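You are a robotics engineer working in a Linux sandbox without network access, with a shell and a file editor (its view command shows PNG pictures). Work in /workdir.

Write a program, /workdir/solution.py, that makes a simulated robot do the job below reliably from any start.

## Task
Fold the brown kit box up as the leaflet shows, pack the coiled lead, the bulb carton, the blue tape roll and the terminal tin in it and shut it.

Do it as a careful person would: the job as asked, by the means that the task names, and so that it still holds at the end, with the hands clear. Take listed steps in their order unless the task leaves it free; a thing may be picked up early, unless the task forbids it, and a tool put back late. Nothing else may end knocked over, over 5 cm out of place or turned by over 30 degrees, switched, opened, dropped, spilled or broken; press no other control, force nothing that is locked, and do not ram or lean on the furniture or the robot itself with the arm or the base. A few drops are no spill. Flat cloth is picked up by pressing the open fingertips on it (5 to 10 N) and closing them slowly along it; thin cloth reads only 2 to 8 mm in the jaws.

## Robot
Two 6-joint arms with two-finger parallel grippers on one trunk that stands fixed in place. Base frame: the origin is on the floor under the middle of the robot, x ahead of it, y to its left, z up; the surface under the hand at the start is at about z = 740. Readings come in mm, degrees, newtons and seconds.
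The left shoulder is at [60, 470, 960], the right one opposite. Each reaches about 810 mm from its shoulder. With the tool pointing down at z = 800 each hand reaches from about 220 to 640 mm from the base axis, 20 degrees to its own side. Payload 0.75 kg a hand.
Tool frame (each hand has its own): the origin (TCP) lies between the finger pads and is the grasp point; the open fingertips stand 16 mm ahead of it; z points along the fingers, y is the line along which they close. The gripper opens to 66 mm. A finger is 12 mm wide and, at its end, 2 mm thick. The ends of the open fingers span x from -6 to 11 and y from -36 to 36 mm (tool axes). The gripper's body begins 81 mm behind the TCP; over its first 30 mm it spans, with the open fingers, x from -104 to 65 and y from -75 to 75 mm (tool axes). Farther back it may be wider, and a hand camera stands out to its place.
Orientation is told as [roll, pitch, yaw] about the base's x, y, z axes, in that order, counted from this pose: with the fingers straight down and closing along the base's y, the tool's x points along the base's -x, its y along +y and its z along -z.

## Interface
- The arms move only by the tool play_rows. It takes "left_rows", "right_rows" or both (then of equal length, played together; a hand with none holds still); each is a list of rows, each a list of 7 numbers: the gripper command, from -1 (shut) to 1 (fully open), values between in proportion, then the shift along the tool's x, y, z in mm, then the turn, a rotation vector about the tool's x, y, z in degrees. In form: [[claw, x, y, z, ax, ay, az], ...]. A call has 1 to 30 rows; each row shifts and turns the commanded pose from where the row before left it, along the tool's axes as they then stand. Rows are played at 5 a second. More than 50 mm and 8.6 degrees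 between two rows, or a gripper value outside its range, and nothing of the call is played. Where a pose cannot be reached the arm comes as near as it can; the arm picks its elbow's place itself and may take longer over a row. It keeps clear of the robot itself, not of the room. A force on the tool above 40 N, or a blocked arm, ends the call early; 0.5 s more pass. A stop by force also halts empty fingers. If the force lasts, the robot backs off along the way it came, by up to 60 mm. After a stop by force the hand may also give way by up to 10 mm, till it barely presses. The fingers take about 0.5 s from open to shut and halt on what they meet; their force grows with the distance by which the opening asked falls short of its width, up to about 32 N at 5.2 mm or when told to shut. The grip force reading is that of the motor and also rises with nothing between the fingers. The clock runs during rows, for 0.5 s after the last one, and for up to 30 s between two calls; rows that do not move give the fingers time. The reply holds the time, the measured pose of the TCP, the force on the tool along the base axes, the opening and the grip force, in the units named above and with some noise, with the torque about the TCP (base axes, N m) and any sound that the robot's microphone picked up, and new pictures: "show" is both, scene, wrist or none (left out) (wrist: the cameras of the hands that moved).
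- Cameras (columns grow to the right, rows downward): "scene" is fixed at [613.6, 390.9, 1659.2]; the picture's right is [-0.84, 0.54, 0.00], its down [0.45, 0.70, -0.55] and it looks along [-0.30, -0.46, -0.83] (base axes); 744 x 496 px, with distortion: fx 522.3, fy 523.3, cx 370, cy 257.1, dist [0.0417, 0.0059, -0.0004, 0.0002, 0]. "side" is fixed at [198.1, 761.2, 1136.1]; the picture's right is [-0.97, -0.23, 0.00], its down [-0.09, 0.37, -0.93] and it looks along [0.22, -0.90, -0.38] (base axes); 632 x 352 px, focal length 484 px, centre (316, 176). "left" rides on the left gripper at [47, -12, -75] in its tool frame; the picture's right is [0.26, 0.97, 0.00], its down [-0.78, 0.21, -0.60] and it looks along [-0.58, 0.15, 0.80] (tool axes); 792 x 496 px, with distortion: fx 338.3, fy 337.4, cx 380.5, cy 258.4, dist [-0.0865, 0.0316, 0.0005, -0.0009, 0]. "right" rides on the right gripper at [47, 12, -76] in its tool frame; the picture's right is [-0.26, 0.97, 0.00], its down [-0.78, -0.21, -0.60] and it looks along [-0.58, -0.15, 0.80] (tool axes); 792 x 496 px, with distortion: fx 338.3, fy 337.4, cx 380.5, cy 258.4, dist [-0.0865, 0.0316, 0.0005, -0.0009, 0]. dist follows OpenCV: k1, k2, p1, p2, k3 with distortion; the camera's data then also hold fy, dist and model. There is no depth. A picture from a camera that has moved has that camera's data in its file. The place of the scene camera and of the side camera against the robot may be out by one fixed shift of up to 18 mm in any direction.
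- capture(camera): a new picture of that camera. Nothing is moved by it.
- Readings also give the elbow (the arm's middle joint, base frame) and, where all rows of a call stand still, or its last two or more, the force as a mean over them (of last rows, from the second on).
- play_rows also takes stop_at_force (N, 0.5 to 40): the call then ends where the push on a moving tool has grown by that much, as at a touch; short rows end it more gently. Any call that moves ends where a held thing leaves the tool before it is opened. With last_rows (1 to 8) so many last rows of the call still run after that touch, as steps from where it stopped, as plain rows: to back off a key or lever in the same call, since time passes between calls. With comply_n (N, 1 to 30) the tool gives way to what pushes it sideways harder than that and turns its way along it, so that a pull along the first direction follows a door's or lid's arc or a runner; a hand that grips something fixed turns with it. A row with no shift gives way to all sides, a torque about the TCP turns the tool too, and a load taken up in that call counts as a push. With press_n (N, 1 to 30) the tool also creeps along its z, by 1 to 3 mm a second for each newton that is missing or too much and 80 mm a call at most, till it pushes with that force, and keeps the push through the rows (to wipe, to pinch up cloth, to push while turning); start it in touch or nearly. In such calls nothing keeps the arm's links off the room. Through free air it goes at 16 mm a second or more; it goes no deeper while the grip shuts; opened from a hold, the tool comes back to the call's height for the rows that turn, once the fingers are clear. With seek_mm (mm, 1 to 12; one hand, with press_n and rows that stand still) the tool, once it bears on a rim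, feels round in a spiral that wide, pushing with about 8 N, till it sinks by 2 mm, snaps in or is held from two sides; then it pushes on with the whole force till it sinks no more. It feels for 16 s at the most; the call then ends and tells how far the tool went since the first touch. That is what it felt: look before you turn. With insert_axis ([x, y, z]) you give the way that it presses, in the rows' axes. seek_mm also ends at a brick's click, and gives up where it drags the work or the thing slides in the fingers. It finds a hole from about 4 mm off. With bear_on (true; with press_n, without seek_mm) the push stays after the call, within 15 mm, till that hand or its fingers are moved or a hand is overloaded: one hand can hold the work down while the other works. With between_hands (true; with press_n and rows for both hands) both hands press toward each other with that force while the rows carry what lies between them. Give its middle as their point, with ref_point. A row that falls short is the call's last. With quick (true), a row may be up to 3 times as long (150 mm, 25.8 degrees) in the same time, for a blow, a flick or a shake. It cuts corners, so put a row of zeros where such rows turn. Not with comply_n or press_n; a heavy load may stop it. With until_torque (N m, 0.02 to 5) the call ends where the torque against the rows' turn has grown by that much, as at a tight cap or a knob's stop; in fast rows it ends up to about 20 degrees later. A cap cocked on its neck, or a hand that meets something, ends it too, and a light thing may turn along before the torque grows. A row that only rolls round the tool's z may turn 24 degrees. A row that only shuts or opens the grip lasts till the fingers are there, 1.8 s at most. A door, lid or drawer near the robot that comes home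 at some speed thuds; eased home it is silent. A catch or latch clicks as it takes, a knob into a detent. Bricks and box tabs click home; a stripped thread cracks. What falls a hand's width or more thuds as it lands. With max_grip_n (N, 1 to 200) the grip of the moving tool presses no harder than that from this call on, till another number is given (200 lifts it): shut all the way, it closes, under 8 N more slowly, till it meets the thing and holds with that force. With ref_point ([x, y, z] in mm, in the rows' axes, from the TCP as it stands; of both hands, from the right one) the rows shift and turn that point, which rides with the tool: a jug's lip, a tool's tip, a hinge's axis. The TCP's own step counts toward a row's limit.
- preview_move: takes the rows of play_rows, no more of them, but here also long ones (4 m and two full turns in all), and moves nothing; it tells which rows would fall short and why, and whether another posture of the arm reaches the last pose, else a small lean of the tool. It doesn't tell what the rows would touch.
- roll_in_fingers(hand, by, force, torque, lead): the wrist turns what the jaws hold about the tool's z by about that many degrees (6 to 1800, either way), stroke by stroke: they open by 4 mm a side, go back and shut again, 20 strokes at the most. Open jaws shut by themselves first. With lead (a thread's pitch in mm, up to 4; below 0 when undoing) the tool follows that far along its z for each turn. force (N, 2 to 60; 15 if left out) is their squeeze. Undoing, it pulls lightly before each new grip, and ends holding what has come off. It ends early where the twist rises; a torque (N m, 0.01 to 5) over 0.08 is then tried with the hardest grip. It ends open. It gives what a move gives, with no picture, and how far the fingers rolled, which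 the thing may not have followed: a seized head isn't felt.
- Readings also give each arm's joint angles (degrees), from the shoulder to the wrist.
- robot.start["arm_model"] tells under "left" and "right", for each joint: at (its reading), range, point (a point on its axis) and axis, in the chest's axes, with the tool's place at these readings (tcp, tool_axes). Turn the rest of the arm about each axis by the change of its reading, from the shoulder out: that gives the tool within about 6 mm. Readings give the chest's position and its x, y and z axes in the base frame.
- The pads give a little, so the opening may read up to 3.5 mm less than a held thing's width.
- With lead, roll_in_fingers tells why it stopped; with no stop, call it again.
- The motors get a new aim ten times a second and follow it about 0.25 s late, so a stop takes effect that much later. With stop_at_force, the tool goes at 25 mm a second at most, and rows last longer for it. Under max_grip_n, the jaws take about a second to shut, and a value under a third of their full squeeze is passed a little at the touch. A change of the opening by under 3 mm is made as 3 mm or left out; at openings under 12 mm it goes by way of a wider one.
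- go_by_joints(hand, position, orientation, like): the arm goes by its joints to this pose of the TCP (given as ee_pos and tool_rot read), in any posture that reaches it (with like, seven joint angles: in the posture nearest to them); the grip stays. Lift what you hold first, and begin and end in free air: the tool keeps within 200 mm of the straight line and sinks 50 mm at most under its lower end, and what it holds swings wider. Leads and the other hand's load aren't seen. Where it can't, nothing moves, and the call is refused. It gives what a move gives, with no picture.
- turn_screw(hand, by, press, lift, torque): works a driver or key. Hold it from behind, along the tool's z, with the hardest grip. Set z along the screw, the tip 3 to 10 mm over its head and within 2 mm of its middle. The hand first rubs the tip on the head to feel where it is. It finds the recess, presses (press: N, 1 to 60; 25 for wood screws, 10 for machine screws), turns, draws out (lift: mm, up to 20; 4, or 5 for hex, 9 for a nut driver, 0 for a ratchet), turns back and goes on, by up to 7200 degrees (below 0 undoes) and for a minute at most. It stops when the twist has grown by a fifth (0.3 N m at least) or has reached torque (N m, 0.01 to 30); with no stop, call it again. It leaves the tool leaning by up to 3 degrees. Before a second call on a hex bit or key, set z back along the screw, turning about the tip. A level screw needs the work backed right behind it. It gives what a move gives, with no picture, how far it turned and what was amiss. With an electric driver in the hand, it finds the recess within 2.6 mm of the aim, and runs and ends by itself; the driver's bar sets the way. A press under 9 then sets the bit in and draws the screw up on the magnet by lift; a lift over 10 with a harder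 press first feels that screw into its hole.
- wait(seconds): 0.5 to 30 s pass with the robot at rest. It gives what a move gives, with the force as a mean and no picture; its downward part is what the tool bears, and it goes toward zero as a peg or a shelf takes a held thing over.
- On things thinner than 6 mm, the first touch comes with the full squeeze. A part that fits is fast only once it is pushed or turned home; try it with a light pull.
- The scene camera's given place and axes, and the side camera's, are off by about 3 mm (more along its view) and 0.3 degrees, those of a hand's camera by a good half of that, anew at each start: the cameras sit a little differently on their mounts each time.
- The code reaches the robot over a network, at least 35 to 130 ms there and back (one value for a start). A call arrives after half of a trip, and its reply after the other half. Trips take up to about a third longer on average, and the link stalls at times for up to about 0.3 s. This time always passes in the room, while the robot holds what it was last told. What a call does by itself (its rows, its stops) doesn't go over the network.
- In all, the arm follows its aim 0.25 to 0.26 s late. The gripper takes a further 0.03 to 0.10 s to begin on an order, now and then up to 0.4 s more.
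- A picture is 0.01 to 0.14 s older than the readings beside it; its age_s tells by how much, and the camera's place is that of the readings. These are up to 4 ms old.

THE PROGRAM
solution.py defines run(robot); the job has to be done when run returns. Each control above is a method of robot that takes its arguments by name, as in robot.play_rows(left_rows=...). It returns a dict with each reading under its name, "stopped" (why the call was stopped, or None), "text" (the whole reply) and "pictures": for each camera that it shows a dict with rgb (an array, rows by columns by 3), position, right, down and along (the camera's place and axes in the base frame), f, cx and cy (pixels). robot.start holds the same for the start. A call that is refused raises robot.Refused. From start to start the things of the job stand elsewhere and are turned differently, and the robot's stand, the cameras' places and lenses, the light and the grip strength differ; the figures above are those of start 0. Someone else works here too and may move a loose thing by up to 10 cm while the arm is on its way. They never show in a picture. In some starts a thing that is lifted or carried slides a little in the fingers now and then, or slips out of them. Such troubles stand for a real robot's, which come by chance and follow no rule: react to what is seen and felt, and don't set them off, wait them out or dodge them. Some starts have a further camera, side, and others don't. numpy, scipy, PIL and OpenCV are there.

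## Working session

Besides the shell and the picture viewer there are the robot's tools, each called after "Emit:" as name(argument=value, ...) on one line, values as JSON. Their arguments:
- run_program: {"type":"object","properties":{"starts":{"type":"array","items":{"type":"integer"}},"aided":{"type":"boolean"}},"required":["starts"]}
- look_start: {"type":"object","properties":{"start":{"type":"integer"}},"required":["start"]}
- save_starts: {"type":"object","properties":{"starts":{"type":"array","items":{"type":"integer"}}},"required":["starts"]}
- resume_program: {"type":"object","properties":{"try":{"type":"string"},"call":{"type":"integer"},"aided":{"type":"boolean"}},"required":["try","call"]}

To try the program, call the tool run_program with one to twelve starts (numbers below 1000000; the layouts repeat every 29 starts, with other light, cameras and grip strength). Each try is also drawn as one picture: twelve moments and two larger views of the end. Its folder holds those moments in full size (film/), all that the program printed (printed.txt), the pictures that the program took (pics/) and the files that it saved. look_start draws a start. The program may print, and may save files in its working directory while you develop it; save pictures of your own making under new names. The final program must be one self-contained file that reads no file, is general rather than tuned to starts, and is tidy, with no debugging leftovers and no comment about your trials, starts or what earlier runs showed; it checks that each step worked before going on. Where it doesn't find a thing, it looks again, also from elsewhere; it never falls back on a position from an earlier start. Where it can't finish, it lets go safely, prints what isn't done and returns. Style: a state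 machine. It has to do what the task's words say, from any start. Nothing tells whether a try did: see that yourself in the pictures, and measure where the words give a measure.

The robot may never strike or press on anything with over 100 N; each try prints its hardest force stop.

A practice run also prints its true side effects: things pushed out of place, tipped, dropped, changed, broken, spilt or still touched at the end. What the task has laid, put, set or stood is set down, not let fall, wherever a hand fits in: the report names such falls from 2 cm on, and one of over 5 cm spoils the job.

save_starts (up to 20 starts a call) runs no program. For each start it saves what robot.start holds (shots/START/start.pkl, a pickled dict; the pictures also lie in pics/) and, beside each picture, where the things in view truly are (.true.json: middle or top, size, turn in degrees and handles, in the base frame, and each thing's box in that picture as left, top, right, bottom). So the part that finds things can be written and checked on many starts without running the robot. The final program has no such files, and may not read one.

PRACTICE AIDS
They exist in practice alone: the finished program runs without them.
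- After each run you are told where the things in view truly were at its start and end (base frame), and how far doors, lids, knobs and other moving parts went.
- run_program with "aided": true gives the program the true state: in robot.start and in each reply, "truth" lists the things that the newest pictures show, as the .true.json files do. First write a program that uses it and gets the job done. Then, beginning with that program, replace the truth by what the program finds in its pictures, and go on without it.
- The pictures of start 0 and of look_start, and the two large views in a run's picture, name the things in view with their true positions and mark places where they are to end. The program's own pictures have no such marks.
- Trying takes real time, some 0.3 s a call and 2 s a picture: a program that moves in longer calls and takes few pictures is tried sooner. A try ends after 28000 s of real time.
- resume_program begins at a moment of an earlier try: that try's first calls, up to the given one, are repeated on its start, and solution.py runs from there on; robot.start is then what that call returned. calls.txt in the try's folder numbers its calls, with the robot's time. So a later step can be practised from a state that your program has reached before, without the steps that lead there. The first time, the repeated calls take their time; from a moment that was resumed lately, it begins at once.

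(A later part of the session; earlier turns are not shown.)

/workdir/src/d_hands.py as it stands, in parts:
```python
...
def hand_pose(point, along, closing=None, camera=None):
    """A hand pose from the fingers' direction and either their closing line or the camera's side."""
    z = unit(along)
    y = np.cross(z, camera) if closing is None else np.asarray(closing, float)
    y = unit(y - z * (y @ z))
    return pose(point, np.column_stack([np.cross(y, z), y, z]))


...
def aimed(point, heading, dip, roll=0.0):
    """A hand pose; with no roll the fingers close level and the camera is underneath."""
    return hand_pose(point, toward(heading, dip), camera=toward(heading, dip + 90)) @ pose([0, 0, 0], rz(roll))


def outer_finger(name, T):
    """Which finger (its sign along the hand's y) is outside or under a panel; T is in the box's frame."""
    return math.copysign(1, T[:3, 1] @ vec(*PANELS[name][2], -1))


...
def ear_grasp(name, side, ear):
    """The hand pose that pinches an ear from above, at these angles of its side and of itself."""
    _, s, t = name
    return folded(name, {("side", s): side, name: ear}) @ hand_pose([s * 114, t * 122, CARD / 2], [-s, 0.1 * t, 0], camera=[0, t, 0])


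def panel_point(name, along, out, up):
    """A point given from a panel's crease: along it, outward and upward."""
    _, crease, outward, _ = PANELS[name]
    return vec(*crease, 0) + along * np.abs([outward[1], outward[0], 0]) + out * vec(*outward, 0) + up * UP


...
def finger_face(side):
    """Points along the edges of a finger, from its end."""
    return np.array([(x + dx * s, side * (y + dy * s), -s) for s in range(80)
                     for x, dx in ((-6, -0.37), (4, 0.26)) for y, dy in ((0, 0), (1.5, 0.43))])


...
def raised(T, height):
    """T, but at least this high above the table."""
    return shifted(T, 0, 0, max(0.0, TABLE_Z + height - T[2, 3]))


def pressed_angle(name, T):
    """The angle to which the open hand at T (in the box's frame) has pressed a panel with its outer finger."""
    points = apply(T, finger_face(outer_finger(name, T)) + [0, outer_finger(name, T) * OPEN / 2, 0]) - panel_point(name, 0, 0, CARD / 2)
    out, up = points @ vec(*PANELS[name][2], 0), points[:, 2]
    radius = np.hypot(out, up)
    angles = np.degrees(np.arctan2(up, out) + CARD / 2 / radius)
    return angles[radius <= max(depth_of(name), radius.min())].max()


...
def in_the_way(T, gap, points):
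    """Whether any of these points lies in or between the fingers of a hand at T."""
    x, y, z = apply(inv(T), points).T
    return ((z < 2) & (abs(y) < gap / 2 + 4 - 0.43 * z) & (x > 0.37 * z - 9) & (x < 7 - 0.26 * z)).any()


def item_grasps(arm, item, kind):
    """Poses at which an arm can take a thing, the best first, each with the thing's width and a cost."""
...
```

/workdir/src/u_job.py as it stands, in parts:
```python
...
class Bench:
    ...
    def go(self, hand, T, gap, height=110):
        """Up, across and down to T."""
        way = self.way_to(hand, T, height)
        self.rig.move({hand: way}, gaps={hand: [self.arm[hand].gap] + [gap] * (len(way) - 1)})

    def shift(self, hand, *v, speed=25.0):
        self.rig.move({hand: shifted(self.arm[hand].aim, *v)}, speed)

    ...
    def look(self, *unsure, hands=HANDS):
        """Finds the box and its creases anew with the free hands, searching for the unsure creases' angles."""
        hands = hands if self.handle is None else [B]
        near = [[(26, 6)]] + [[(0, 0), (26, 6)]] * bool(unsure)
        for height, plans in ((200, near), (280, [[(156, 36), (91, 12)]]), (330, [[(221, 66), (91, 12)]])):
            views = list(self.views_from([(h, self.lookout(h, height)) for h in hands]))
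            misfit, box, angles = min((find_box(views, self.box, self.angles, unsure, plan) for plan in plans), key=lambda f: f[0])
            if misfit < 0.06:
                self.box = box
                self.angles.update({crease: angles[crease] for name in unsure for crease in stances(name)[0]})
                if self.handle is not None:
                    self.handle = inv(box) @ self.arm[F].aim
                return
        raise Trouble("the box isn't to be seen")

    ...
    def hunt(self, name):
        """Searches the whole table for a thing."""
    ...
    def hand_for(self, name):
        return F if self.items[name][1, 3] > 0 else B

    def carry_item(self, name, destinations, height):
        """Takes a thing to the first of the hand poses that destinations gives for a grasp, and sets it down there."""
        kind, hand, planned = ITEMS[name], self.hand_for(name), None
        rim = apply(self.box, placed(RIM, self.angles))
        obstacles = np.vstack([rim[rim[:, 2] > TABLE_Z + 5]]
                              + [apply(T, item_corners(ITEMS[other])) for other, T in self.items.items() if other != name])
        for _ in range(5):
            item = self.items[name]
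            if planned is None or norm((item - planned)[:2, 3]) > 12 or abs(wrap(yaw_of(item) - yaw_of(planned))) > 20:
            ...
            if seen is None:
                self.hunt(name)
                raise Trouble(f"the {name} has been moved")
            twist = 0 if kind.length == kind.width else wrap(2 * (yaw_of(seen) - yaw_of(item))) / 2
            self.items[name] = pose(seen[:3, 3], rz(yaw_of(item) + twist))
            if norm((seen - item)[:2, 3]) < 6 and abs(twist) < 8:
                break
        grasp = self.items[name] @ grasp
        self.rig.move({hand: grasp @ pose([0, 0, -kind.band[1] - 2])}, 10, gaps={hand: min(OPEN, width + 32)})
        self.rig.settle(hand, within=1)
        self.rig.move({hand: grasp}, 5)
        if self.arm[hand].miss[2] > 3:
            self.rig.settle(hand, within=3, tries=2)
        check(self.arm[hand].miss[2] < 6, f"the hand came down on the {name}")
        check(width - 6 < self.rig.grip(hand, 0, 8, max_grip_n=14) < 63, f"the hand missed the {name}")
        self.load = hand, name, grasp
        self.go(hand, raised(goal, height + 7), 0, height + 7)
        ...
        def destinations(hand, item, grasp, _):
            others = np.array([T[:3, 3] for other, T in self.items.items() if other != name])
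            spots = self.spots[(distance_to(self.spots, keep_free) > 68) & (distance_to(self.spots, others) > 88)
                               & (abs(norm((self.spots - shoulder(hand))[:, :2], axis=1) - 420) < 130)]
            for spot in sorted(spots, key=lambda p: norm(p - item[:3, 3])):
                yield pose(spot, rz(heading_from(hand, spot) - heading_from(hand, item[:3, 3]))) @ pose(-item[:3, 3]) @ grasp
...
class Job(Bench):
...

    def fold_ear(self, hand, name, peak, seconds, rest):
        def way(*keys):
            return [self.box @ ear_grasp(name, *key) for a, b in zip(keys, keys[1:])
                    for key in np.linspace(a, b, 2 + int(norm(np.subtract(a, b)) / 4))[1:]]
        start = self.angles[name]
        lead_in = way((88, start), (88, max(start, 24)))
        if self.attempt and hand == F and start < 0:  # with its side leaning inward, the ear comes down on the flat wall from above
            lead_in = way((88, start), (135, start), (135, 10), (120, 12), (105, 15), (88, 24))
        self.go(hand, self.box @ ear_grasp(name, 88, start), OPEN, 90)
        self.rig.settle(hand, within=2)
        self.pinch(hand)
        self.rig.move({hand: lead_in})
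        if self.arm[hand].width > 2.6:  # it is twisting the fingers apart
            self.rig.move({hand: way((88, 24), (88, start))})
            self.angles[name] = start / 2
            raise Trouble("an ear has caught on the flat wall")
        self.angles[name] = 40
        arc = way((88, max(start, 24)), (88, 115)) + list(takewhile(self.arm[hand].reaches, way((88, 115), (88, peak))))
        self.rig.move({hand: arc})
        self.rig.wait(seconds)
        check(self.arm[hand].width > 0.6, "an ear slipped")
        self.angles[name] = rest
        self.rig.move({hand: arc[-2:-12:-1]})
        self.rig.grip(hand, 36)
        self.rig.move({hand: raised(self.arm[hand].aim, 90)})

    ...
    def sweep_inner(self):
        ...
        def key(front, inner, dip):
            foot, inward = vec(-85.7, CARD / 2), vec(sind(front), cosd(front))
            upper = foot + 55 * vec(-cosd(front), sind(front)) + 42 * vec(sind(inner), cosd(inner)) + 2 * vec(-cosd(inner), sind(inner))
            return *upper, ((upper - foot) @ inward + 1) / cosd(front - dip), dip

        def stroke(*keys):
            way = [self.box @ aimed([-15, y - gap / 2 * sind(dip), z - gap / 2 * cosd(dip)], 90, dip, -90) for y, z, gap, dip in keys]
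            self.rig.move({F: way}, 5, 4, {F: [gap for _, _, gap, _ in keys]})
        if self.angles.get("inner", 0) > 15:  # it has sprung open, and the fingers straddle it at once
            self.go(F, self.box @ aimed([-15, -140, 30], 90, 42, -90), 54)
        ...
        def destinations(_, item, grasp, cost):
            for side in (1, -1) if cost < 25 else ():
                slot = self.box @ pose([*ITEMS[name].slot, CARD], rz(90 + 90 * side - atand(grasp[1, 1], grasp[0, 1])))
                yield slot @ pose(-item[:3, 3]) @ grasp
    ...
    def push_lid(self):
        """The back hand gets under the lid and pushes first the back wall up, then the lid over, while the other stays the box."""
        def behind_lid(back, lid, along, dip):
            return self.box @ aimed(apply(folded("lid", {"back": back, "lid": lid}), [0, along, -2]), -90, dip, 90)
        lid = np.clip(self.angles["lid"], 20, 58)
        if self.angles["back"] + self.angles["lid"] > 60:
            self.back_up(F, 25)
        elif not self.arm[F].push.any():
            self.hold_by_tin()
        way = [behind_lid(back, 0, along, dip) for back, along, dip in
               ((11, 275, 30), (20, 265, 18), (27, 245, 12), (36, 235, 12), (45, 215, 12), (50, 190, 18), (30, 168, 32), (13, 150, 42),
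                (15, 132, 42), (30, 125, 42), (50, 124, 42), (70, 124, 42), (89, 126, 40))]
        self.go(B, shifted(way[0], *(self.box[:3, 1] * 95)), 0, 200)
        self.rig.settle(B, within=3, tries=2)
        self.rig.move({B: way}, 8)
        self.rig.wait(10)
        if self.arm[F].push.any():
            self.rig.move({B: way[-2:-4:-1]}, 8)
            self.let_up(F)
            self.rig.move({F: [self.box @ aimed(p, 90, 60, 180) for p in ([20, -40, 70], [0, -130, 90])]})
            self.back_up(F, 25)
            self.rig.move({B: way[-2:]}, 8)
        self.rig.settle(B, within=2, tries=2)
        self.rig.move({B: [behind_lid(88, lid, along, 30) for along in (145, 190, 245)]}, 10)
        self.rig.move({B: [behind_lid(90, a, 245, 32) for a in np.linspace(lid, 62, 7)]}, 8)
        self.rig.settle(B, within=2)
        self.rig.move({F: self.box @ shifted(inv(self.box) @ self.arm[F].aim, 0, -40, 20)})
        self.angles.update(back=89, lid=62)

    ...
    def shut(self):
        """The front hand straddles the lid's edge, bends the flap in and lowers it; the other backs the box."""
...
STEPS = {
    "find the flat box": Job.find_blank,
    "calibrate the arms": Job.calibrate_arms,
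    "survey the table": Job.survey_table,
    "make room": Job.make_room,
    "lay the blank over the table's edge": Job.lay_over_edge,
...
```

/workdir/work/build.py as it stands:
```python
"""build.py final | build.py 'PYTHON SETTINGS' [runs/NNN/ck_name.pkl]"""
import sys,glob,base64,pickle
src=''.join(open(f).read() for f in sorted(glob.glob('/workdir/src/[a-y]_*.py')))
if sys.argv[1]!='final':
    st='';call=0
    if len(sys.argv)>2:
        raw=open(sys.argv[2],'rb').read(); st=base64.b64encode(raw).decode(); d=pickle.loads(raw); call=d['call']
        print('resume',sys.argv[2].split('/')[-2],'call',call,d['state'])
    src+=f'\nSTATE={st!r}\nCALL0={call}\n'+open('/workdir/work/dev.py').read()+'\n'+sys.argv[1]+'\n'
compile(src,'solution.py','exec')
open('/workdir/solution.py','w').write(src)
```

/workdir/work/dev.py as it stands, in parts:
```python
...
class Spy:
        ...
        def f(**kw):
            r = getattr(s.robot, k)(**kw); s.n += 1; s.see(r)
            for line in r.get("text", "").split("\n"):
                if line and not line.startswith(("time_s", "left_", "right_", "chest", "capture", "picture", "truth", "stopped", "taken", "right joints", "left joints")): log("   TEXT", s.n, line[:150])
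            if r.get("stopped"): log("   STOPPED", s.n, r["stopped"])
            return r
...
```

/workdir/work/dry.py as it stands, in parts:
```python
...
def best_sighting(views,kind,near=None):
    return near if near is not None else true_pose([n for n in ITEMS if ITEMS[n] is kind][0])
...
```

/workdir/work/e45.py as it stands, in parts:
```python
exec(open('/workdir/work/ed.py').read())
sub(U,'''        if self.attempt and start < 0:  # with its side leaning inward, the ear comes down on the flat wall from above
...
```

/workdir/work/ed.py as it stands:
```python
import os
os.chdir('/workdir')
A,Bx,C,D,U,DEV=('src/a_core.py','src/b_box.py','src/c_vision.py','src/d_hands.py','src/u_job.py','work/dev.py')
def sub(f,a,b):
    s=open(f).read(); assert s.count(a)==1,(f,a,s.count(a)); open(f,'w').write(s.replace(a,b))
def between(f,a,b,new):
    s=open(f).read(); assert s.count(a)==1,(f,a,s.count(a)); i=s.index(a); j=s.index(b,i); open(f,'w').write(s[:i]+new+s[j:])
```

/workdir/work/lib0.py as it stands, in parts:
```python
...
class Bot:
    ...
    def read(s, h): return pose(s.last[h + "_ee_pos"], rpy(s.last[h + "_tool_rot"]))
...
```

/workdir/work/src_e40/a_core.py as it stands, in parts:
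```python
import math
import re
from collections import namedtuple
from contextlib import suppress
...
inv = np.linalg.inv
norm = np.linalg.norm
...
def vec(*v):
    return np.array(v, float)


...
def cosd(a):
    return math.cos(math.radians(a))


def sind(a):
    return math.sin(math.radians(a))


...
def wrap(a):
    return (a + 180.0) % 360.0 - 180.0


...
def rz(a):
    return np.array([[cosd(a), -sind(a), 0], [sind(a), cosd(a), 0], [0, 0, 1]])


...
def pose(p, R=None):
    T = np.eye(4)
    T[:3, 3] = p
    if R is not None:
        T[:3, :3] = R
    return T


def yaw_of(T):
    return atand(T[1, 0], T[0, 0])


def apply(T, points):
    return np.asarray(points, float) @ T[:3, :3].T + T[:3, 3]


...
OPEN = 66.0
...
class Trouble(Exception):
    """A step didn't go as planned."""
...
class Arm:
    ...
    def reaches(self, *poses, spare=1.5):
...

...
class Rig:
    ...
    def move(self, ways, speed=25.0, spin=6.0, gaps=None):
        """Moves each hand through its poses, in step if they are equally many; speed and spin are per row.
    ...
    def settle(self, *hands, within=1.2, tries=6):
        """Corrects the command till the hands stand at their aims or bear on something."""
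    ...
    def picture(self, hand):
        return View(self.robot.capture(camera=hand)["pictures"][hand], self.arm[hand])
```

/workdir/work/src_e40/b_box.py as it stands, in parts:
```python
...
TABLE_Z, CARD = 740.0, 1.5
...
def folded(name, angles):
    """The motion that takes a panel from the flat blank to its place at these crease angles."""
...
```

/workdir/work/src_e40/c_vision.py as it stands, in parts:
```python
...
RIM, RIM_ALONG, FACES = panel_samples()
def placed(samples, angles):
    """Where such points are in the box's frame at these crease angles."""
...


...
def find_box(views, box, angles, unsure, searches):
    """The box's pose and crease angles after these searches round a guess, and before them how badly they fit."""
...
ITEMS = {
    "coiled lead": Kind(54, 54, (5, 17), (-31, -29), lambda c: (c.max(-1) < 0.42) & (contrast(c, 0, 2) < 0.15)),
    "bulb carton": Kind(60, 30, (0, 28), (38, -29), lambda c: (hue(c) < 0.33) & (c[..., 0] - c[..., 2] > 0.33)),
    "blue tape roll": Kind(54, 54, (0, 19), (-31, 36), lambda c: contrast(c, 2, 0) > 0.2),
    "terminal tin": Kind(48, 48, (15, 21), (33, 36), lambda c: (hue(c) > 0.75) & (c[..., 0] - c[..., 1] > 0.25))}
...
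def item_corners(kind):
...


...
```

```bash
cd /workdir; cat src/c_vision.py; python3 work/build.py final; awk 'length>130{print FILENAME":"FNR": "length}' src/*.py; python3 - <<'EOF'
import ast,re,collections
s=open('/workdir/solution.py').read()
t=ast.parse(s)
names=set()
for n in ast.walk(t):
    if isinstance(n,(ast.FunctionDef,ast.ClassDef)): names.add(n.name)
    if isinstance(n,ast.Name) and isinstance(n.ctx,ast.Store): names.add(n.id)
    if isinstance(n,ast.Attribute) and isinstance(n.ctx,ast.Store): names.add(n.attr)
    if isinstance(n,ast.arg): names.add(n.arg)
    if isinstance(n,ast.alias): names.add(n.asname or n.name)
print([n for n in names if len(re.findall(r'\b'+re.escape(n)+r'\b',s))<2])
EOF
```

```text
# ---------------------------------------------------------------- pictures

CAMERA_PLACE = {"left": vec(43.2, -12.3, -90.8), "right": vec(43.2, 12.3, -90.8)}


def grid(xs, ys, z):
    x, y = np.meshgrid(xs, ys, indexing="ij")
    return np.stack([x, y, np.full(x.shape, float(z))], -1)


def contrast(colour, a, b):
    return (colour[..., a] - colour[..., b]) / (colour[..., a] + colour[..., b] + 0.02)


def hue(c):
    """0 for yellow, 1 for red; highlights and shadows leave it as it is."""
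    return (c[..., 0] - c[..., 1]) / np.maximum(c[..., 0] - c[..., 2], 0.01)


def is_card(c):
    return (contrast(c, 0, 2) > 0.17) & (abs(hue(c) - 0.5) < 0.15) & (c[..., 0] > 0.15)


def is_table(c):
    return (c.min(-1) > 0.55) & (np.ptp(c, axis=-1) < 0.13 * c.max(-1))


class View:
    """One picture of a hand's camera. Its colours are scaled so that the table top is (1, 1, 1)."""

    def __init__(self, shot, arm):
        self.hand = arm.hand
        self.focal, self.centre = vec(shot["f"], shot.get("fy", shot["f"])), vec(shot["cx"], shot["cy"])
        self.dist = np.array(shot.get("dist", [0.0] * 5), float)
        u, _, v = np.linalg.svd(np.column_stack([shot["right"], shot["down"], shot["along"]]))
        self.on_hand = pose(CAMERA_PLACE[arm.hand], arm.reading[:3, :3].T @ u @ v)
        self.q = inverse(arm.hand, pose(shot["position"], u @ v) @ inv(self.on_hand))[0]
        self.pose = self.camera(arm.base, arm.offset, arm.mount)
        self.image = cv2.GaussianBlur(np.asarray(shot["rgb"], np.float32), (0, 0), 0.8)
        seen = self.colours(self.project(grid(range(260, 640, 10), range(-600, 600, 10), TABLE_Z))).reshape(-1, 3)
        grey = seen[(np.ptp(seen, axis=1) < 0.2 * seen.max(1)) & (seen[:, 1] > 0.6 * arm.white[1])]
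        white = np.median(grey[grey[:, 1] >= 0.65 * np.percentile(grey[:, 1], 95)], 0) if len(grey) > 100 else arm.white
        arm.white = arm.white if arm.white.any() else white
        self.image /= np.maximum(white, 1)

    def camera(self, base, offset, mount):
        return base @ forward(self.hand, self.q + offset) @ self.on_hand @ mount

    def project(self, points, camera=None):
        camera = self.pose if camera is None else camera
        X = (np.asarray(points, float) - camera[:3, 3]) @ camera[:3, :3]
        depth = np.maximum(X[..., 2], 1e-3)
        x, y = np.clip(X[..., 0] / depth, -3, 3), np.clip(X[..., 1] / depth, -3, 3)
        k1, k2, p1, p2 = self.dist[:4]
        r = np.minimum(x * x + y * y, 2.5)
        k = 1 + k1 * r + k2 * r * r
        return np.stack([x * k + 2 * p1 * x * y + p2 * (r + 2 * x * x),
                         y * k + p1 * (r + 2 * y * y) + 2 * p2 * x * y], -1) * self.focal + self.centre

    def on_plane(self, uv, z):
        K = np.array([[self.focal[0], 0, self.centre[0]], [0, self.focal[1], self.centre[1]], [0, 0, 1]])
        ray = self.pose[:3, :3] @ [*cv2.undistortPoints(np.array([[uv]], float), K, self.dist)[0, 0], 1]
        return self.pose[:3, 3] + ray * (z - self.pose[2, 3]) / min(ray[2], -1e-3)

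    def colours(self, uv):
        return np.stack([sample(self.image[..., k], uv) for k in range(3)], -1)

    def card_map(self):
        """1 on card, -1 beside it, 0 where a hand or a thing may hide it."""
        bare = (self.image.min(-1) > 0.5) & (abs(contrast(self.image, 0, 2) - 0.03) < 0.11)
        return is_card(self.image) - cv2.morphologyEx(bare.astype(np.float32), cv2.MORPH_OPEN, np.ones((13, 13)))


def sample(image, uv):
    return map_coordinates(image, [uv[..., 1], uv[..., 0]], order=1)


def normals(along):
    return along[:, ::-1] * [1, -1] / (norm(along, axis=1)[:, None] + 1e-9)


def nudge(x):
    return pose(x[:3], turn(x[3:6]))


# ---------------------------------------------------------------- seeing the box

def panel_samples():
    """Points round and on the panels, as (panel's number, x, y, z); those round them also with their direction."""
    rim, along, faces = [], [], []
    for k, (_, _, _, outline) in enumerate(PANELS.values()):
        corners = np.array(outline, float)
        for a, b in zip(corners, np.roll(corners, -1, 0)):
            for p in np.linspace(a, b, 2 + int(norm(b - a) / 6))[:-1]:
                rim.append([k, *p, 0])
                along.append([0, *unit(b - a), 0] if min(norm(p - a), norm(p - b)) > 2 else [0] * 4)
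        faces += [[k, *p] for p in grid(np.arange(-133, 140, 19), np.arange(-188, 345, 19), 0).reshape(-1, 3)
                  if cv2.pointPolygonTest(corners.astype(np.float32), tuple(p[:2]), False) > 0]
    return np.array(rim), np.array(along), np.array(faces)


RIM, RIM_ALONG, FACES = panel_samples()


def placed(samples, angles):
    """Where such points are in the box's frame at these crease angles."""
    T = np.array([folded(name, angles) for name in PANELS])[samples[:, 0].astype(int)]
    return np.einsum("nij,nj->ni", T[:, :3, :3], samples[:, 1:]) + T[:, :3, 3]


def silhouette(view, camera, angles):
    """The picture that the box covers, for a camera pose in the box's frame."""
    mask = np.zeros(view.image.shape[:2], np.uint8)
    for z in (0, CARD):
        uv = np.round(view.project(placed(RIM + [0, 0, 0, z], angles), camera) * 8).astype(np.int32)
        for k in range(len(PANELS)):
            cv2.fillPoly(mask, [uv[RIM[:, 0] == k]], 1, shift=3)
    return mask.astype(np.float32)


def find_rim(view, camera, angles, reach):
    """Points of the box's expected outline, where each is really seen, and the outward direction there."""
    mask, rim, along = silhouette(view, camera, angles), RIM[RIM_ALONG.any(1)], RIM_ALONG[RIM_ALONG.any(1)]
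    uv, top, ahead = (view.project(placed(rim + d, angles), camera) for d in (0, [0, 0, 0, CARD], along))
    across = normals(ahead - uv)
    across *= np.where(sample(mask, uv + 4 * across) > sample(mask, uv - 4 * across), -1, 1)[:, None]
    outer = ((top - uv) * across).sum(1) > 0
    rim[outer, 3], uv[outer] = CARD, top[outer]
    keep = (sample(mask, uv + 2 * across) + sample(mask, uv + 6 * across) < 0.3) & (sample(mask, uv - 4 * across) > 0.9)
    rim, uv, across = rim[keep], uv[keep], across[keep]
    steps = np.arange(-reach - 3, reach + 3.01, 0.5)
    colour = view.colours(uv[:, None] + across[:, None] * steps[:, None])
    brown, tint = colour[..., 0] - colour[..., 2], contrast(colour, 0, 2)
    fall = (brown[:, :-4] - brown[:, 4:])[:, 4:-4]
    fall[~is_card(colour[:, :-12]) | (colour[:, 12:].max(-1) < 0.4) | (tint[:, :-12] - tint[:, 12:] < 0.1)] = 0
    k, i = np.clip(fall.argmax(1), 1, fall.shape[1] - 2), np.arange(len(uv))
    a, b, c = fall[i, k - 1], fall[i, k], fall[i, k + 1]
    found = (b > 0.04) & (b >= a) & (b >= c) & (a > 0) & (c > 0)
    offset = steps[k + 6] + 0.25 * (a - c) / (a - 2 * b + c - 1e-9)
    return rim[found], (uv + across * offset[:, None])[found], across[found]


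def rim_misses(view, camera, angles, rim, uv, across):
    return ((view.project(placed(rim, angles), camera) - uv) * across).sum(1)


def search_box(views, box, angles, shift, twist):
    """The pose within this shift and twist at which the most of the box falls on card."""
    points, best = placed(FACES, angles), (-np.inf, box)
    shifts = grid(*[np.arange(-shift, shift + 1, 13)] * 2, 0).reshape(-1, 1, 3)
    maps = [cv2.blur(v.card_map(), (9, 9)) for v in views]
    for yaw in np.arange(-twist, twist + 1, 6):
        turned = box @ pose([0, 0, 0], rz(yaw))
        score = sum(sample(m, v.project(apply(turned, points) + shifts)).sum(1) for v, m in zip(views, maps))
        if score.max() > best[0]:
            best = score.max(), shifted(turned, *shifts[score.argmax(), 0])
    return best[1]


# How the creases that belong together may stand: those of the lid on the way from open to shut, and those of the front wall.
STANCES = {"lid": [{"back": back, "lid": lid, "flap": flap} for back in range(0, 89, 8) for lid in range(0, back + 1, 8)
                   for flap in (45, 90) if 2 * lid >= back - 16] + [{"back": 88, "lid": lid, "flap": 90} for lid in (72, 80, 86, 92)],
           "front": [{"front": front, "top": top, "inner": inner} for front in range(0, 61, 10)
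                     for top, inner in ((15, 0), (40, 0), (40, 30), (55, 55))] + [{"front": 90, "top": 86, "inner": 93}]}


def stances(name):
    return STANCES.get(name) or [{name: a} for a in range(0, 116, 5)]


def search_angles(views, box, angles, name):
    """The crease angles at which the box's silhouette covers the card best, trying all that this panel may have."""
    maps = [v.card_map() for v in views]

    def score(option):
        covered = sum((silhouette(v, inv(box) @ v.pose, {**angles, **option}) * m).sum() for v, m in zip(views, maps))
        return covered - abs(option[name] - angles.get(name, 0))
    return {**angles, **max(stances(name), key=score)}


def track_box(views, box, angles, reaches=(24, 12, 6, 4)):
    """Fits the box's pose and its bent creases to its outline; also tells how many points of that agree."""
    bent = [name for name in angles if angles[name]]

    def unpack(x):
        return box @ pose([x[0], x[1], 0], rz(x[2])), {**angles, **{name: angles[name] + d for name, d in zip(bent, x[3:])}}

    def misses(x):
        T, A = unpack(x)
        return np.concatenate([rim_misses(v, inv(T) @ v.pose, A, *rim) for v, rim in zip(views, rims)]) / 3

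    x = np.zeros(3 + len(bent))
    for reach in reaches:
        T, A = unpack(x)
        rims = [find_rim(v, inv(T) @ v.pose, A, reach) for v in views]
        x, r = robust_fit(misses, x, [20, 20, 5] + [4] * len(bent), max(0.4, reach / 15), 4)
    return *unpack(x), int((abs(r) < 0.7).sum())


def disagreement(views, box, angles):
    """The share of the box's silhouette on which the pictures show no card, plus the share of its card that lies outside it."""
    bare, stray, area = 1, 0, 1
    for view in views:
        seen, mask = view.card_map(), silhouette(view, inv(box) @ view.pose, angles)
        patches = cv2.connectedComponents(cv2.morphologyEx((seen > 0).astype(np.uint8), cv2.MORPH_OPEN, np.ones((9, 9))))[1]
        own = np.isin(patches, patches[(mask > 0) & (patches > 0)])
        bare += (mask * (seen < 0)).sum()
        stray += (own & (cv2.dilate(mask, np.ones((17, 17))) == 0)).sum()
        area += (mask * (seen != 0)).sum()
    return (bare + stray) / area


def find_box(views, box, angles, unsure, searches):
    """The box's pose and crease angles after these searches round a guess, and before them how badly they fit."""
    for shift, twist in searches + [(0, 0)]:
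        box = search_box(views, box, angles, shift, twist)
        for name in unsure:
            angles = search_angles(views, box, angles, name)
        box, angles, agreeing = track_box(views, box, angles)
    return disagreement(views, box, angles) + (agreeing <= 75), box, angles


# ---------------------------------------------------------------- calibrating the arms on the flat blank

# The silhouette of an open finger: for each edge its ends and its outward direction.
FINGER_EDGES = np.array([((-4.6, 32.5, -2), (-18.3, 36.2, -40), (-1, 0, 0)),
                         ((-3.7, 32.5, -0.8), (3.7, 32.5, -0.8), (0, -1, 1)),
                         ((5.7, 35.4, -3), (12.6, 47.7, -35), (1, 0, 0))])


def mount_from_fingers(view):
    """The shift of a hand's camera on its mount, from where it sees its open fingers."""
    edges = np.concatenate([FINGER_EDGES, FINGER_EDGES * [1, -1, 1]])
    points, along, outward = np.array([(a + s * (b - a), unit(b - a), out)
                                       for a, b, out in edges for s in np.linspace(0, 1, 8)]).transpose(1, 0, 2)
    x = np.zeros(3)
    for reach in (25, 12, 5):
        uv, ahead, beside = (view.project(points + d, view.on_hand @ pose(x)) for d in (0, along, outward))
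        across = normals(ahead - uv)
        across *= np.sign((across * (beside - uv)).sum(1))[:, None]
        steps = np.arange(-reach, reach + 0.01, 0.5)
        light = view.colours(uv[:, None] + across[:, None] * steps[:, None]).max(-1)
        rise = (light[:, 4:] - light[:, :-4]) * (light[:, :-4] < 0.45)
        seen, found = uv + across * steps[rise.argmax(1) + 2][:, None], rise.max(1) > 0.1
        x, _ = robust_fit(lambda x: ((view.project(points, view.on_hand @ pose(x)) - seen) * across).sum(1)[found],
                          x, [3] * 3, reach / 5)
    return x


def lock_on(view, box):
    """The points of the flat blank's outline that a picture shows, however its camera is tilted, and the blank's pose."""
    camera, x = inv(box) @ view.pose, np.zeros(6)
    for reach in (40, 24, 14, 8, 4):
        rim = find_rim(view, camera @ nudge(x), {}, reach)
        x, r = robust_fit(lambda x: rim_misses(view, camera @ nudge(x), {}, *rim), x, [20] * 3 + [4] * 3, max(0.6, reach / 6))
    camera = camera @ nudge(x)
    R = rz(yaw_of(view.pose @ inv(camera)))
    return [part[abs(r) < 1.5] for part in rim], pose([*(view.pose[:3, 3] - R @ camera[:3, 3])[:2], TABLE_Z], R)


def calibrate(views, box):
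    """Fits the errors of each arm's stand, joints and camera, and the blank's pose; also counts the pictures that agree."""
    rims = [lock_on(v, search_box([v], box, {}, 104, 6))[0] for v in views]
    shifts = {h: np.median([mount_from_fingers(v) for v in views if v.hand == h], 0) for h in HANDS}

    def unpack(x):
        errors = {h: (pose(shoulder(h)) @ nudge(part) @ pose(-shoulder(h)), part[6:12], pose(shifts[h]) @ nudge(part[12:]))
                  for h, part in zip(HANDS, x[3:].reshape(2, 18))}
        return errors, box @ pose([x[0], x[1], 0], rz(x[2]))

    def cameras(x):
        errors, blank = unpack(x)
        return [inv(blank) @ v.camera(*errors[v.hand]) for v in views]

    def misses(x):
        return [rim_misses(v, camera, {}, *rim) / 3 for v, camera, rim in zip(views, cameras(x), rims)]

    x, spread = np.zeros(39), [40, 40, 5] + ([3, 3, 3, 0.3, 0.3, 0.01] + [1.5] * 6 + [0.4] * 3 + [0.2] * 3) * 2
    for reach in (12, 5, 4):
        x, _ = robust_fit(lambda x: np.concatenate(misses(x)), x, spread, 0.5)
        rims = [find_rim(v, camera, {}, reach) for v, camera in zip(views, cameras(x))]
    agree = [v.hand for v, r in zip(views, misses(x)) if (abs(r) < 0.4).sum() > max(30, 0.7 * len(r))]
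    return *unpack(x), min(agree.count(h) for h in HANDS)


# ---------------------------------------------------------------- seeing the table and the things on it

def find_table_edge(views):
    """A frame on the table's near edge, its y along that edge, or None."""
    xs, ys, seen = np.arange(190, 400, 0.5), np.arange(-450, 451, 10), []
    for view in views:
        colour = view.colours(view.project(grid(xs, ys, TABLE_Z)))
        beyond = np.lib.stride_tricks.sliding_window_view(is_table(colour), 40, 0).all(-1)[6:]
        rise = (colour[4:, :, 2] - colour[:-4, :, 2])[:len(beyond)] * beyond
        seen += [(xs[k + 2], y) for k, y, step in zip(rise.argmax(0), ys, rise.max(0)) if step > 0.1]
    if len(seen) < 30:
        return None
    x, y = np.array(seen).T
    lines = grid(xs, np.arange(-0.1, 0.1, 0.002), 0).reshape(-1, 3)
    at, slope, _ = lines[(abs(lines[:, :1] + lines[:, 1:2] * y - x) < 1.5).sum(1).argmax()]
    near = abs(at + slope * y - x) < 2.5
    if near.sum() < 30 or np.ptp(y[near]) < 250:
        return None
    slope, at = np.polyfit(y[near], x[near], 1)
    return pose([at, 0, TABLE_Z], rz(-atand(slope, 1)))


Kind = namedtuple("Kind", "length width band slot shows")  # band: the heights between which it shows its colour
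ITEMS = {
    "coiled lead": Kind(54, 54, (5, 17), (-31, -29), lambda c: (c.max(-1) < 0.42) & (contrast(c, 0, 2) < 0.15)),
    "bulb carton": Kind(60, 30, (0, 28), (38, -29), lambda c: (hue(c) < 0.33) & (c[..., 0] - c[..., 2] > 0.33)),
    "blue tape roll": Kind(54, 54, (0, 19), (-31, 36), lambda c: contrast(c, 2, 0) > 0.2),
    "terminal tin": Kind(48, 48, (15, 21), (33, 36), lambda c: (hue(c) > 0.75) & (c[..., 0] - c[..., 1] > 0.25))}
COMPASS = np.array([(cosd(a), sind(a)) for a in range(0, 360, 10)])


def item_corners(kind):
    ring = COMPASS if kind.length == kind.width else np.array([(1, 1), (1, -1), (-1, 1), (-1, -1)])
    return np.array([(x * kind.length / 2, y * kind.width / 2, z) for x, y in ring for z in kind.band])


def find_item(view, kind):
    """The poses at which this picture shows such a thing, each with how badly its outline fits, in mm."""
    mask, corners, found = kind.shows(view.image).astype(np.uint8), item_corners(kind), []
    closed = [cv2.morphologyEx(mask, cv2.MORPH_CLOSE, np.ones((gap, gap))) for gap in (7, 19)]  # highlights leave gaps
    patches = [cv2.morphologyEx(image, cv2.MORPH_OPEN, np.ones((3, 3))) for image in closed]
    for contour in [c for image in patches for c in cv2.findContours(image, cv2.RETR_EXTERNAL, cv2.CHAIN_APPROX_NONE)[0]]:
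        hull = cv2.convexHull(contour)[:, 0]
        if len(contour) < 40 or hull.min() < 2 or (hull.max(0) > np.array(mask.shape[::-1]) - 3).any():
            continue
        extent = (hull @ COMPASS.T).max(0) + 0.5
        middle = view.on_plane((hull.min(0) + hull.max(0)) / 2, TABLE_Z + np.mean(kind.band))
        scale = norm(middle - view.pose[:3, 3]) / view.focal[0]
        if not 0.6 < (extent[:18] + extent[18:]).max() * scale / kind.length < 2.2 or middle[0] > 780:
            continue

        def at(x):
            return pose([middle[0] + x[0], middle[1] + x[1], TABLE_Z], rz(x[2]))

        def misses(x):
            return ((view.project(apply(at(x), corners)) @ COMPASS.T).max(0) - extent) * scale

        yaw = min(range(-90, 90, 15), key=lambda a: norm(misses([0, 0, a])))
        x, r = robust_fit(misses, [0, 0, yaw], [30, 30, 300], 2.0)
        found.append((float(np.sqrt(np.mean(r ** 2))), at(x)))
    return found


def best_sighting(views, kind, near=None):
    """The pose of a thing from the picture in which it fits best, or None."""
    seen = [(misfit + norm(T[:3, 3] - v.pose[:3, 3]) / 200, T) for v in views for misfit, T in find_item(v, kind)
            if misfit < 3.5 and (near is None or norm((T - near)[:2, 3]) < 140)]
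    return min(seen, key=lambda s: s[0])[1] if seen else None


def bare_spots(views):
    """Places on the table with nothing on it for a hand's width round them."""
    points = grid(np.arange(200, 700, 5), np.arange(-640, 641, 5), TABLE_Z)
    bare = np.any([is_table(v.colours(v.project(points))) for v in views], 0).astype(np.uint8)
    bare = np.pad(cv2.morphologyEx(bare, cv2.MORPH_CLOSE, np.ones((2, 2))), 1)
    room = 5 * cv2.distanceTransform(bare, cv2.DIST_L2, 5)[1:-1, 1:-1]
    return points[::2, ::2][room[::2, ::2] > 55]
src/c_vision.py:164: 134
src/d_hands.py:35: 133
src/d_hands.py:78: 136
src/u_job.py:126: 131
src/u_job.py:167: 141
src/u_job.py:460: 132
src/u_job.py:510: 136
src/u_job.py:514: 134
src/u_job.py:624: 131
src/u_job.py:633: 135
['run']
```

```bash
cd /workdir; cat > work/e46.py <<'EOF'
exec(open('/workdir/work/ed.py').read())
sub(A,'import math\nimport re\n','''"""Folds the kit box up from its flat blank, packs the four things in it and shuts it.

The hands' cameras find the blank, calibrate the arms on it and follow the box from then on. The job is a state
machine (STEPS and work, at the end): each step checks its result and is tried again after a new look if that is amiss.
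"""
import math
import re
''')
sub(C,'''    """The share of the box's silhouette on which the pictures show no card, plus the share of its card that lies outside it."""''',
 '''    """The share of the box's silhouette that shows no card, plus the share of its card that lies outside it."""''')
sub(C,'''# How the creases that belong together may stand: those of the lid on the way from open to shut, and those of the front wall.
STANCES = {"lid": [{"back": back, "lid": lid, "flap": flap} for back in range(0, 89, 8) for lid in range(0, back + 1, 8)
                   for flap in (45, 90) if 2 * lid >= back - 16] + [{"back": 88, "lid": lid, "flap": 90} for lid in (72, 80, 86, 92)],
           "front": [{"front": front, "top": top, "inner": inner} for front in range(0, 61, 10)
                     for top, inner in ((15, 0), (40, 0), (40, 30), (55, 55))] + [{"front": 90, "top": 86, "inner": 93}]}
''','''# How the creases that belong together may stand on the way from open to shut.
STANCES = {
    "lid": [{"back": back, "lid": lid, "flap": flap} for back in range(0, 89, 8) for lid in range(0, back + 1, 8)
            for flap in (45, 90) if 2 * lid >= back - 16]
    + [{"back": 88, "lid": lid, "flap": 90} for lid in (72, 80, 86, 92)],
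    "front": [{"front": front, "top": top, "inner": inner} for front in range(0, 61, 10)
              for top, inner in ((15, 0), (40, 0), (40, 30), (55, 55))]
    + [{"front": 90, "top": 86, "inner": 93}]}
''')
sub(D,'''    return folded(name, {("side", s): side, name: ear}) @ hand_pose([s * 114, t * 122, CARD / 2], [-s, 0.1 * t, 0], camera=[0, t, 0])
''','''    flat = hand_pose([s * 114, t * 122, CARD / 2], [-s, 0.1 * t, 0], camera=[0, t, 0])
    return folded(name, {("side", s): side, name: ear}) @ flat
''')
sub(D,'''    points = apply(T, finger_face(outer_finger(name, T)) + [0, outer_finger(name, T) * OPEN / 2, 0]) - panel_point(name, 0, 0, CARD / 2)
''','''    side = outer_finger(name, T)
    points = apply(T, finger_face(side) + [0, side * OPEN / 2, 0]) - panel_point(name, 0, 0, CARD / 2)
''')
sub(U,'''            misfit, box, angles = min((find_box(views, self.box, self.angles, unsure, plan) for plan in plans), key=lambda f: f[0])
''','''            fits = [find_box(views, self.box, self.angles, unsure, plan) for plan in plans]
            misfit, box, angles = min(fits, key=lambda fit: fit[0])
''')
between(U,'    def carry_item(self, name, destinations, height):','        self.rig.move({hand: grasp @ pose([0, 0, -kind.band[1] - 2])}','''    def plan_carry(self, hand, name, destinations, height):
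        """The best grasp (in the thing's frame) that has room and a destination in reach, the width there, and that pose."""
        arm, item = self.arm[hand], self.items[name]
        rim = apply(self.box, placed(RIM, self.angles))
        obstacles = np.vstack([rim[rim[:, 2] > TABLE_Z + 5]]
                              + [apply(T, item_corners(ITEMS[other])) for other, T in self.items.items() if other != name])
        for grasp, width, cost in item_grasps(arm, item, ITEMS[name]):
            if not in_the_way(grasp, min(OPEN, width + 32), obstacles):
                for goal in destinations(hand, item, grasp, cost):
                    if arm.reaches(goal, raised(goal, height + 7), raised(goal @ pose([0, 0, -65]), 95), spare=4):
                        return inv(item) @ grasp, width, goal
        raise Trouble(f"the {name} can't be reached")

    def look_closely(self, hand, name):
        """Finds a thing anew from just above it, and tells whether it lay where it was expected."""
        kind, item = ITEMS[name], self.items[name]
        seen = best_sighting([self.rig.picture(hand)], kind, item)
        if seen is None:
            self.shift(hand, 0, 0, 130)
            seen = best_sighting([self.rig.picture(hand)], kind)
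        if seen is None:
            self.hunt(name)
            raise Trouble(f"the {name} has been moved")
        twist = 0 if kind.length == kind.width else wrap(2 * (yaw_of(seen) - yaw_of(item))) / 2
        self.items[name] = pose(seen[:3, 3], rz(yaw_of(item) + twist))
        return norm((seen - item)[:2, 3]) < 6 and abs(twist) < 8

    def carry_item(self, name, destinations, height):
        """Takes a thing to the first of the hand poses that destinations gives for a grasp, and sets it down there."""
        kind, hand, planned = ITEMS[name], self.hand_for(name), None
        for _ in range(5):
            item = self.items[name]
            if planned is None or norm((item - planned)[:2, 3]) > 12 or abs(wrap(yaw_of(item) - yaw_of(planned))) > 20:
                planned, (grasp, width, goal) = item, self.plan_carry(hand, name, destinations, height)
            self.go(hand, item @ grasp @ pose([0, 0, -50]), OPEN, 95)
            self.rig.settle(hand, within=2)
            if self.look_closely(hand, name):
                break
        grasp = self.items[name] @ grasp
''')
sub(U,'''        if self.attempt and hand == F and start < 0:  # with its side leaning inward, the ear comes down on the flat wall from above
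''','''        if self.attempt and hand == F and start < 0:  # with its side leaning in, the ear comes over the flat wall's edge
''')
sub(U,'''    def fold_ear(self, hand, name, peak, seconds, rest):
''','''    def fold_ear(self, hand, name, peak, seconds, rest):
        """Pinches an ear, swings it in to its peak angle and holds it there, so that it springs back to its rest angle."""
''')
sub(U,'''            upper = foot + 55 * vec(-cosd(front), sind(front)) + 42 * vec(sind(inner), cosd(inner)) + 2 * vec(-cosd(inner), sind(inner))
''','''            crease = foot + 55 * vec(-cosd(front), sind(front))
            upper = crease + 42 * vec(sind(inner), cosd(inner)) + 2 * vec(-cosd(inner), sind(inner))
''')
sub(U,'''            way = [self.box @ aimed([-15, y - gap / 2 * sind(dip), z - gap / 2 * cosd(dip)], 90, dip, -90) for y, z, gap, dip in keys]
''','''            way = [self.box @ aimed([-15, y - gap / 2 * sind(dip), z - gap / 2 * cosd(dip)], 90, dip, -90)
                   for y, z, gap, dip in keys]
''')
sub(U,'''        """The back hand gets under the lid and pushes first the back wall up, then the lid over, while the other stays the box."""''',
'''        """The back hand gets under the lid and pushes the back wall up and the lid over; the other stays the box."""''')
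sub(U,'''               ((11, 275, 30), (20, 265, 18), (27, 245, 12), (36, 235, 12), (45, 215, 12), (50, 190, 18), (30, 168, 32), (13, 150, 42),
                (15, 132, 42), (30, 125, 42), (50, 124, 42), (70, 124, 42), (89, 126, 40))]''',
'''               ((11, 275, 30), (20, 265, 18), (27, 245, 12), (36, 235, 12), (45, 215, 12), (50, 190, 18), (30, 168, 32),
                (13, 150, 42), (15, 132, 42), (30, 125, 42), (50, 124, 42), (70, 124, 42), (89, 126, 40))]''')
EOF
python3 work/e46.py; awk 'length>130{print FILENAME":"FNR": "length}' src/*.py; python3 work/build.py pass; cd work; timeout 550 env CLEAR=0 python3 dry.py 0 2>&1 | tail -8 | cut -c1-200
```

```text
start 0
END 439 1244s  lead [ 108.9 -248.4] carton [ 195.6 -350.8] roll [  18.  -301.6] tin [-178.2  338.1]
```

```bash
cd /workdir; python3 work/build.py final; rm -rf work/src_e46; cp -r src work/src_e46; wc -l solution.py; grep -n "open(\|pickle\|truth" solution.py; df -h /workdir | tail -1
```

```text
1657 solution.py
/dev/vda        252G  8.0G   74G  10% /
```

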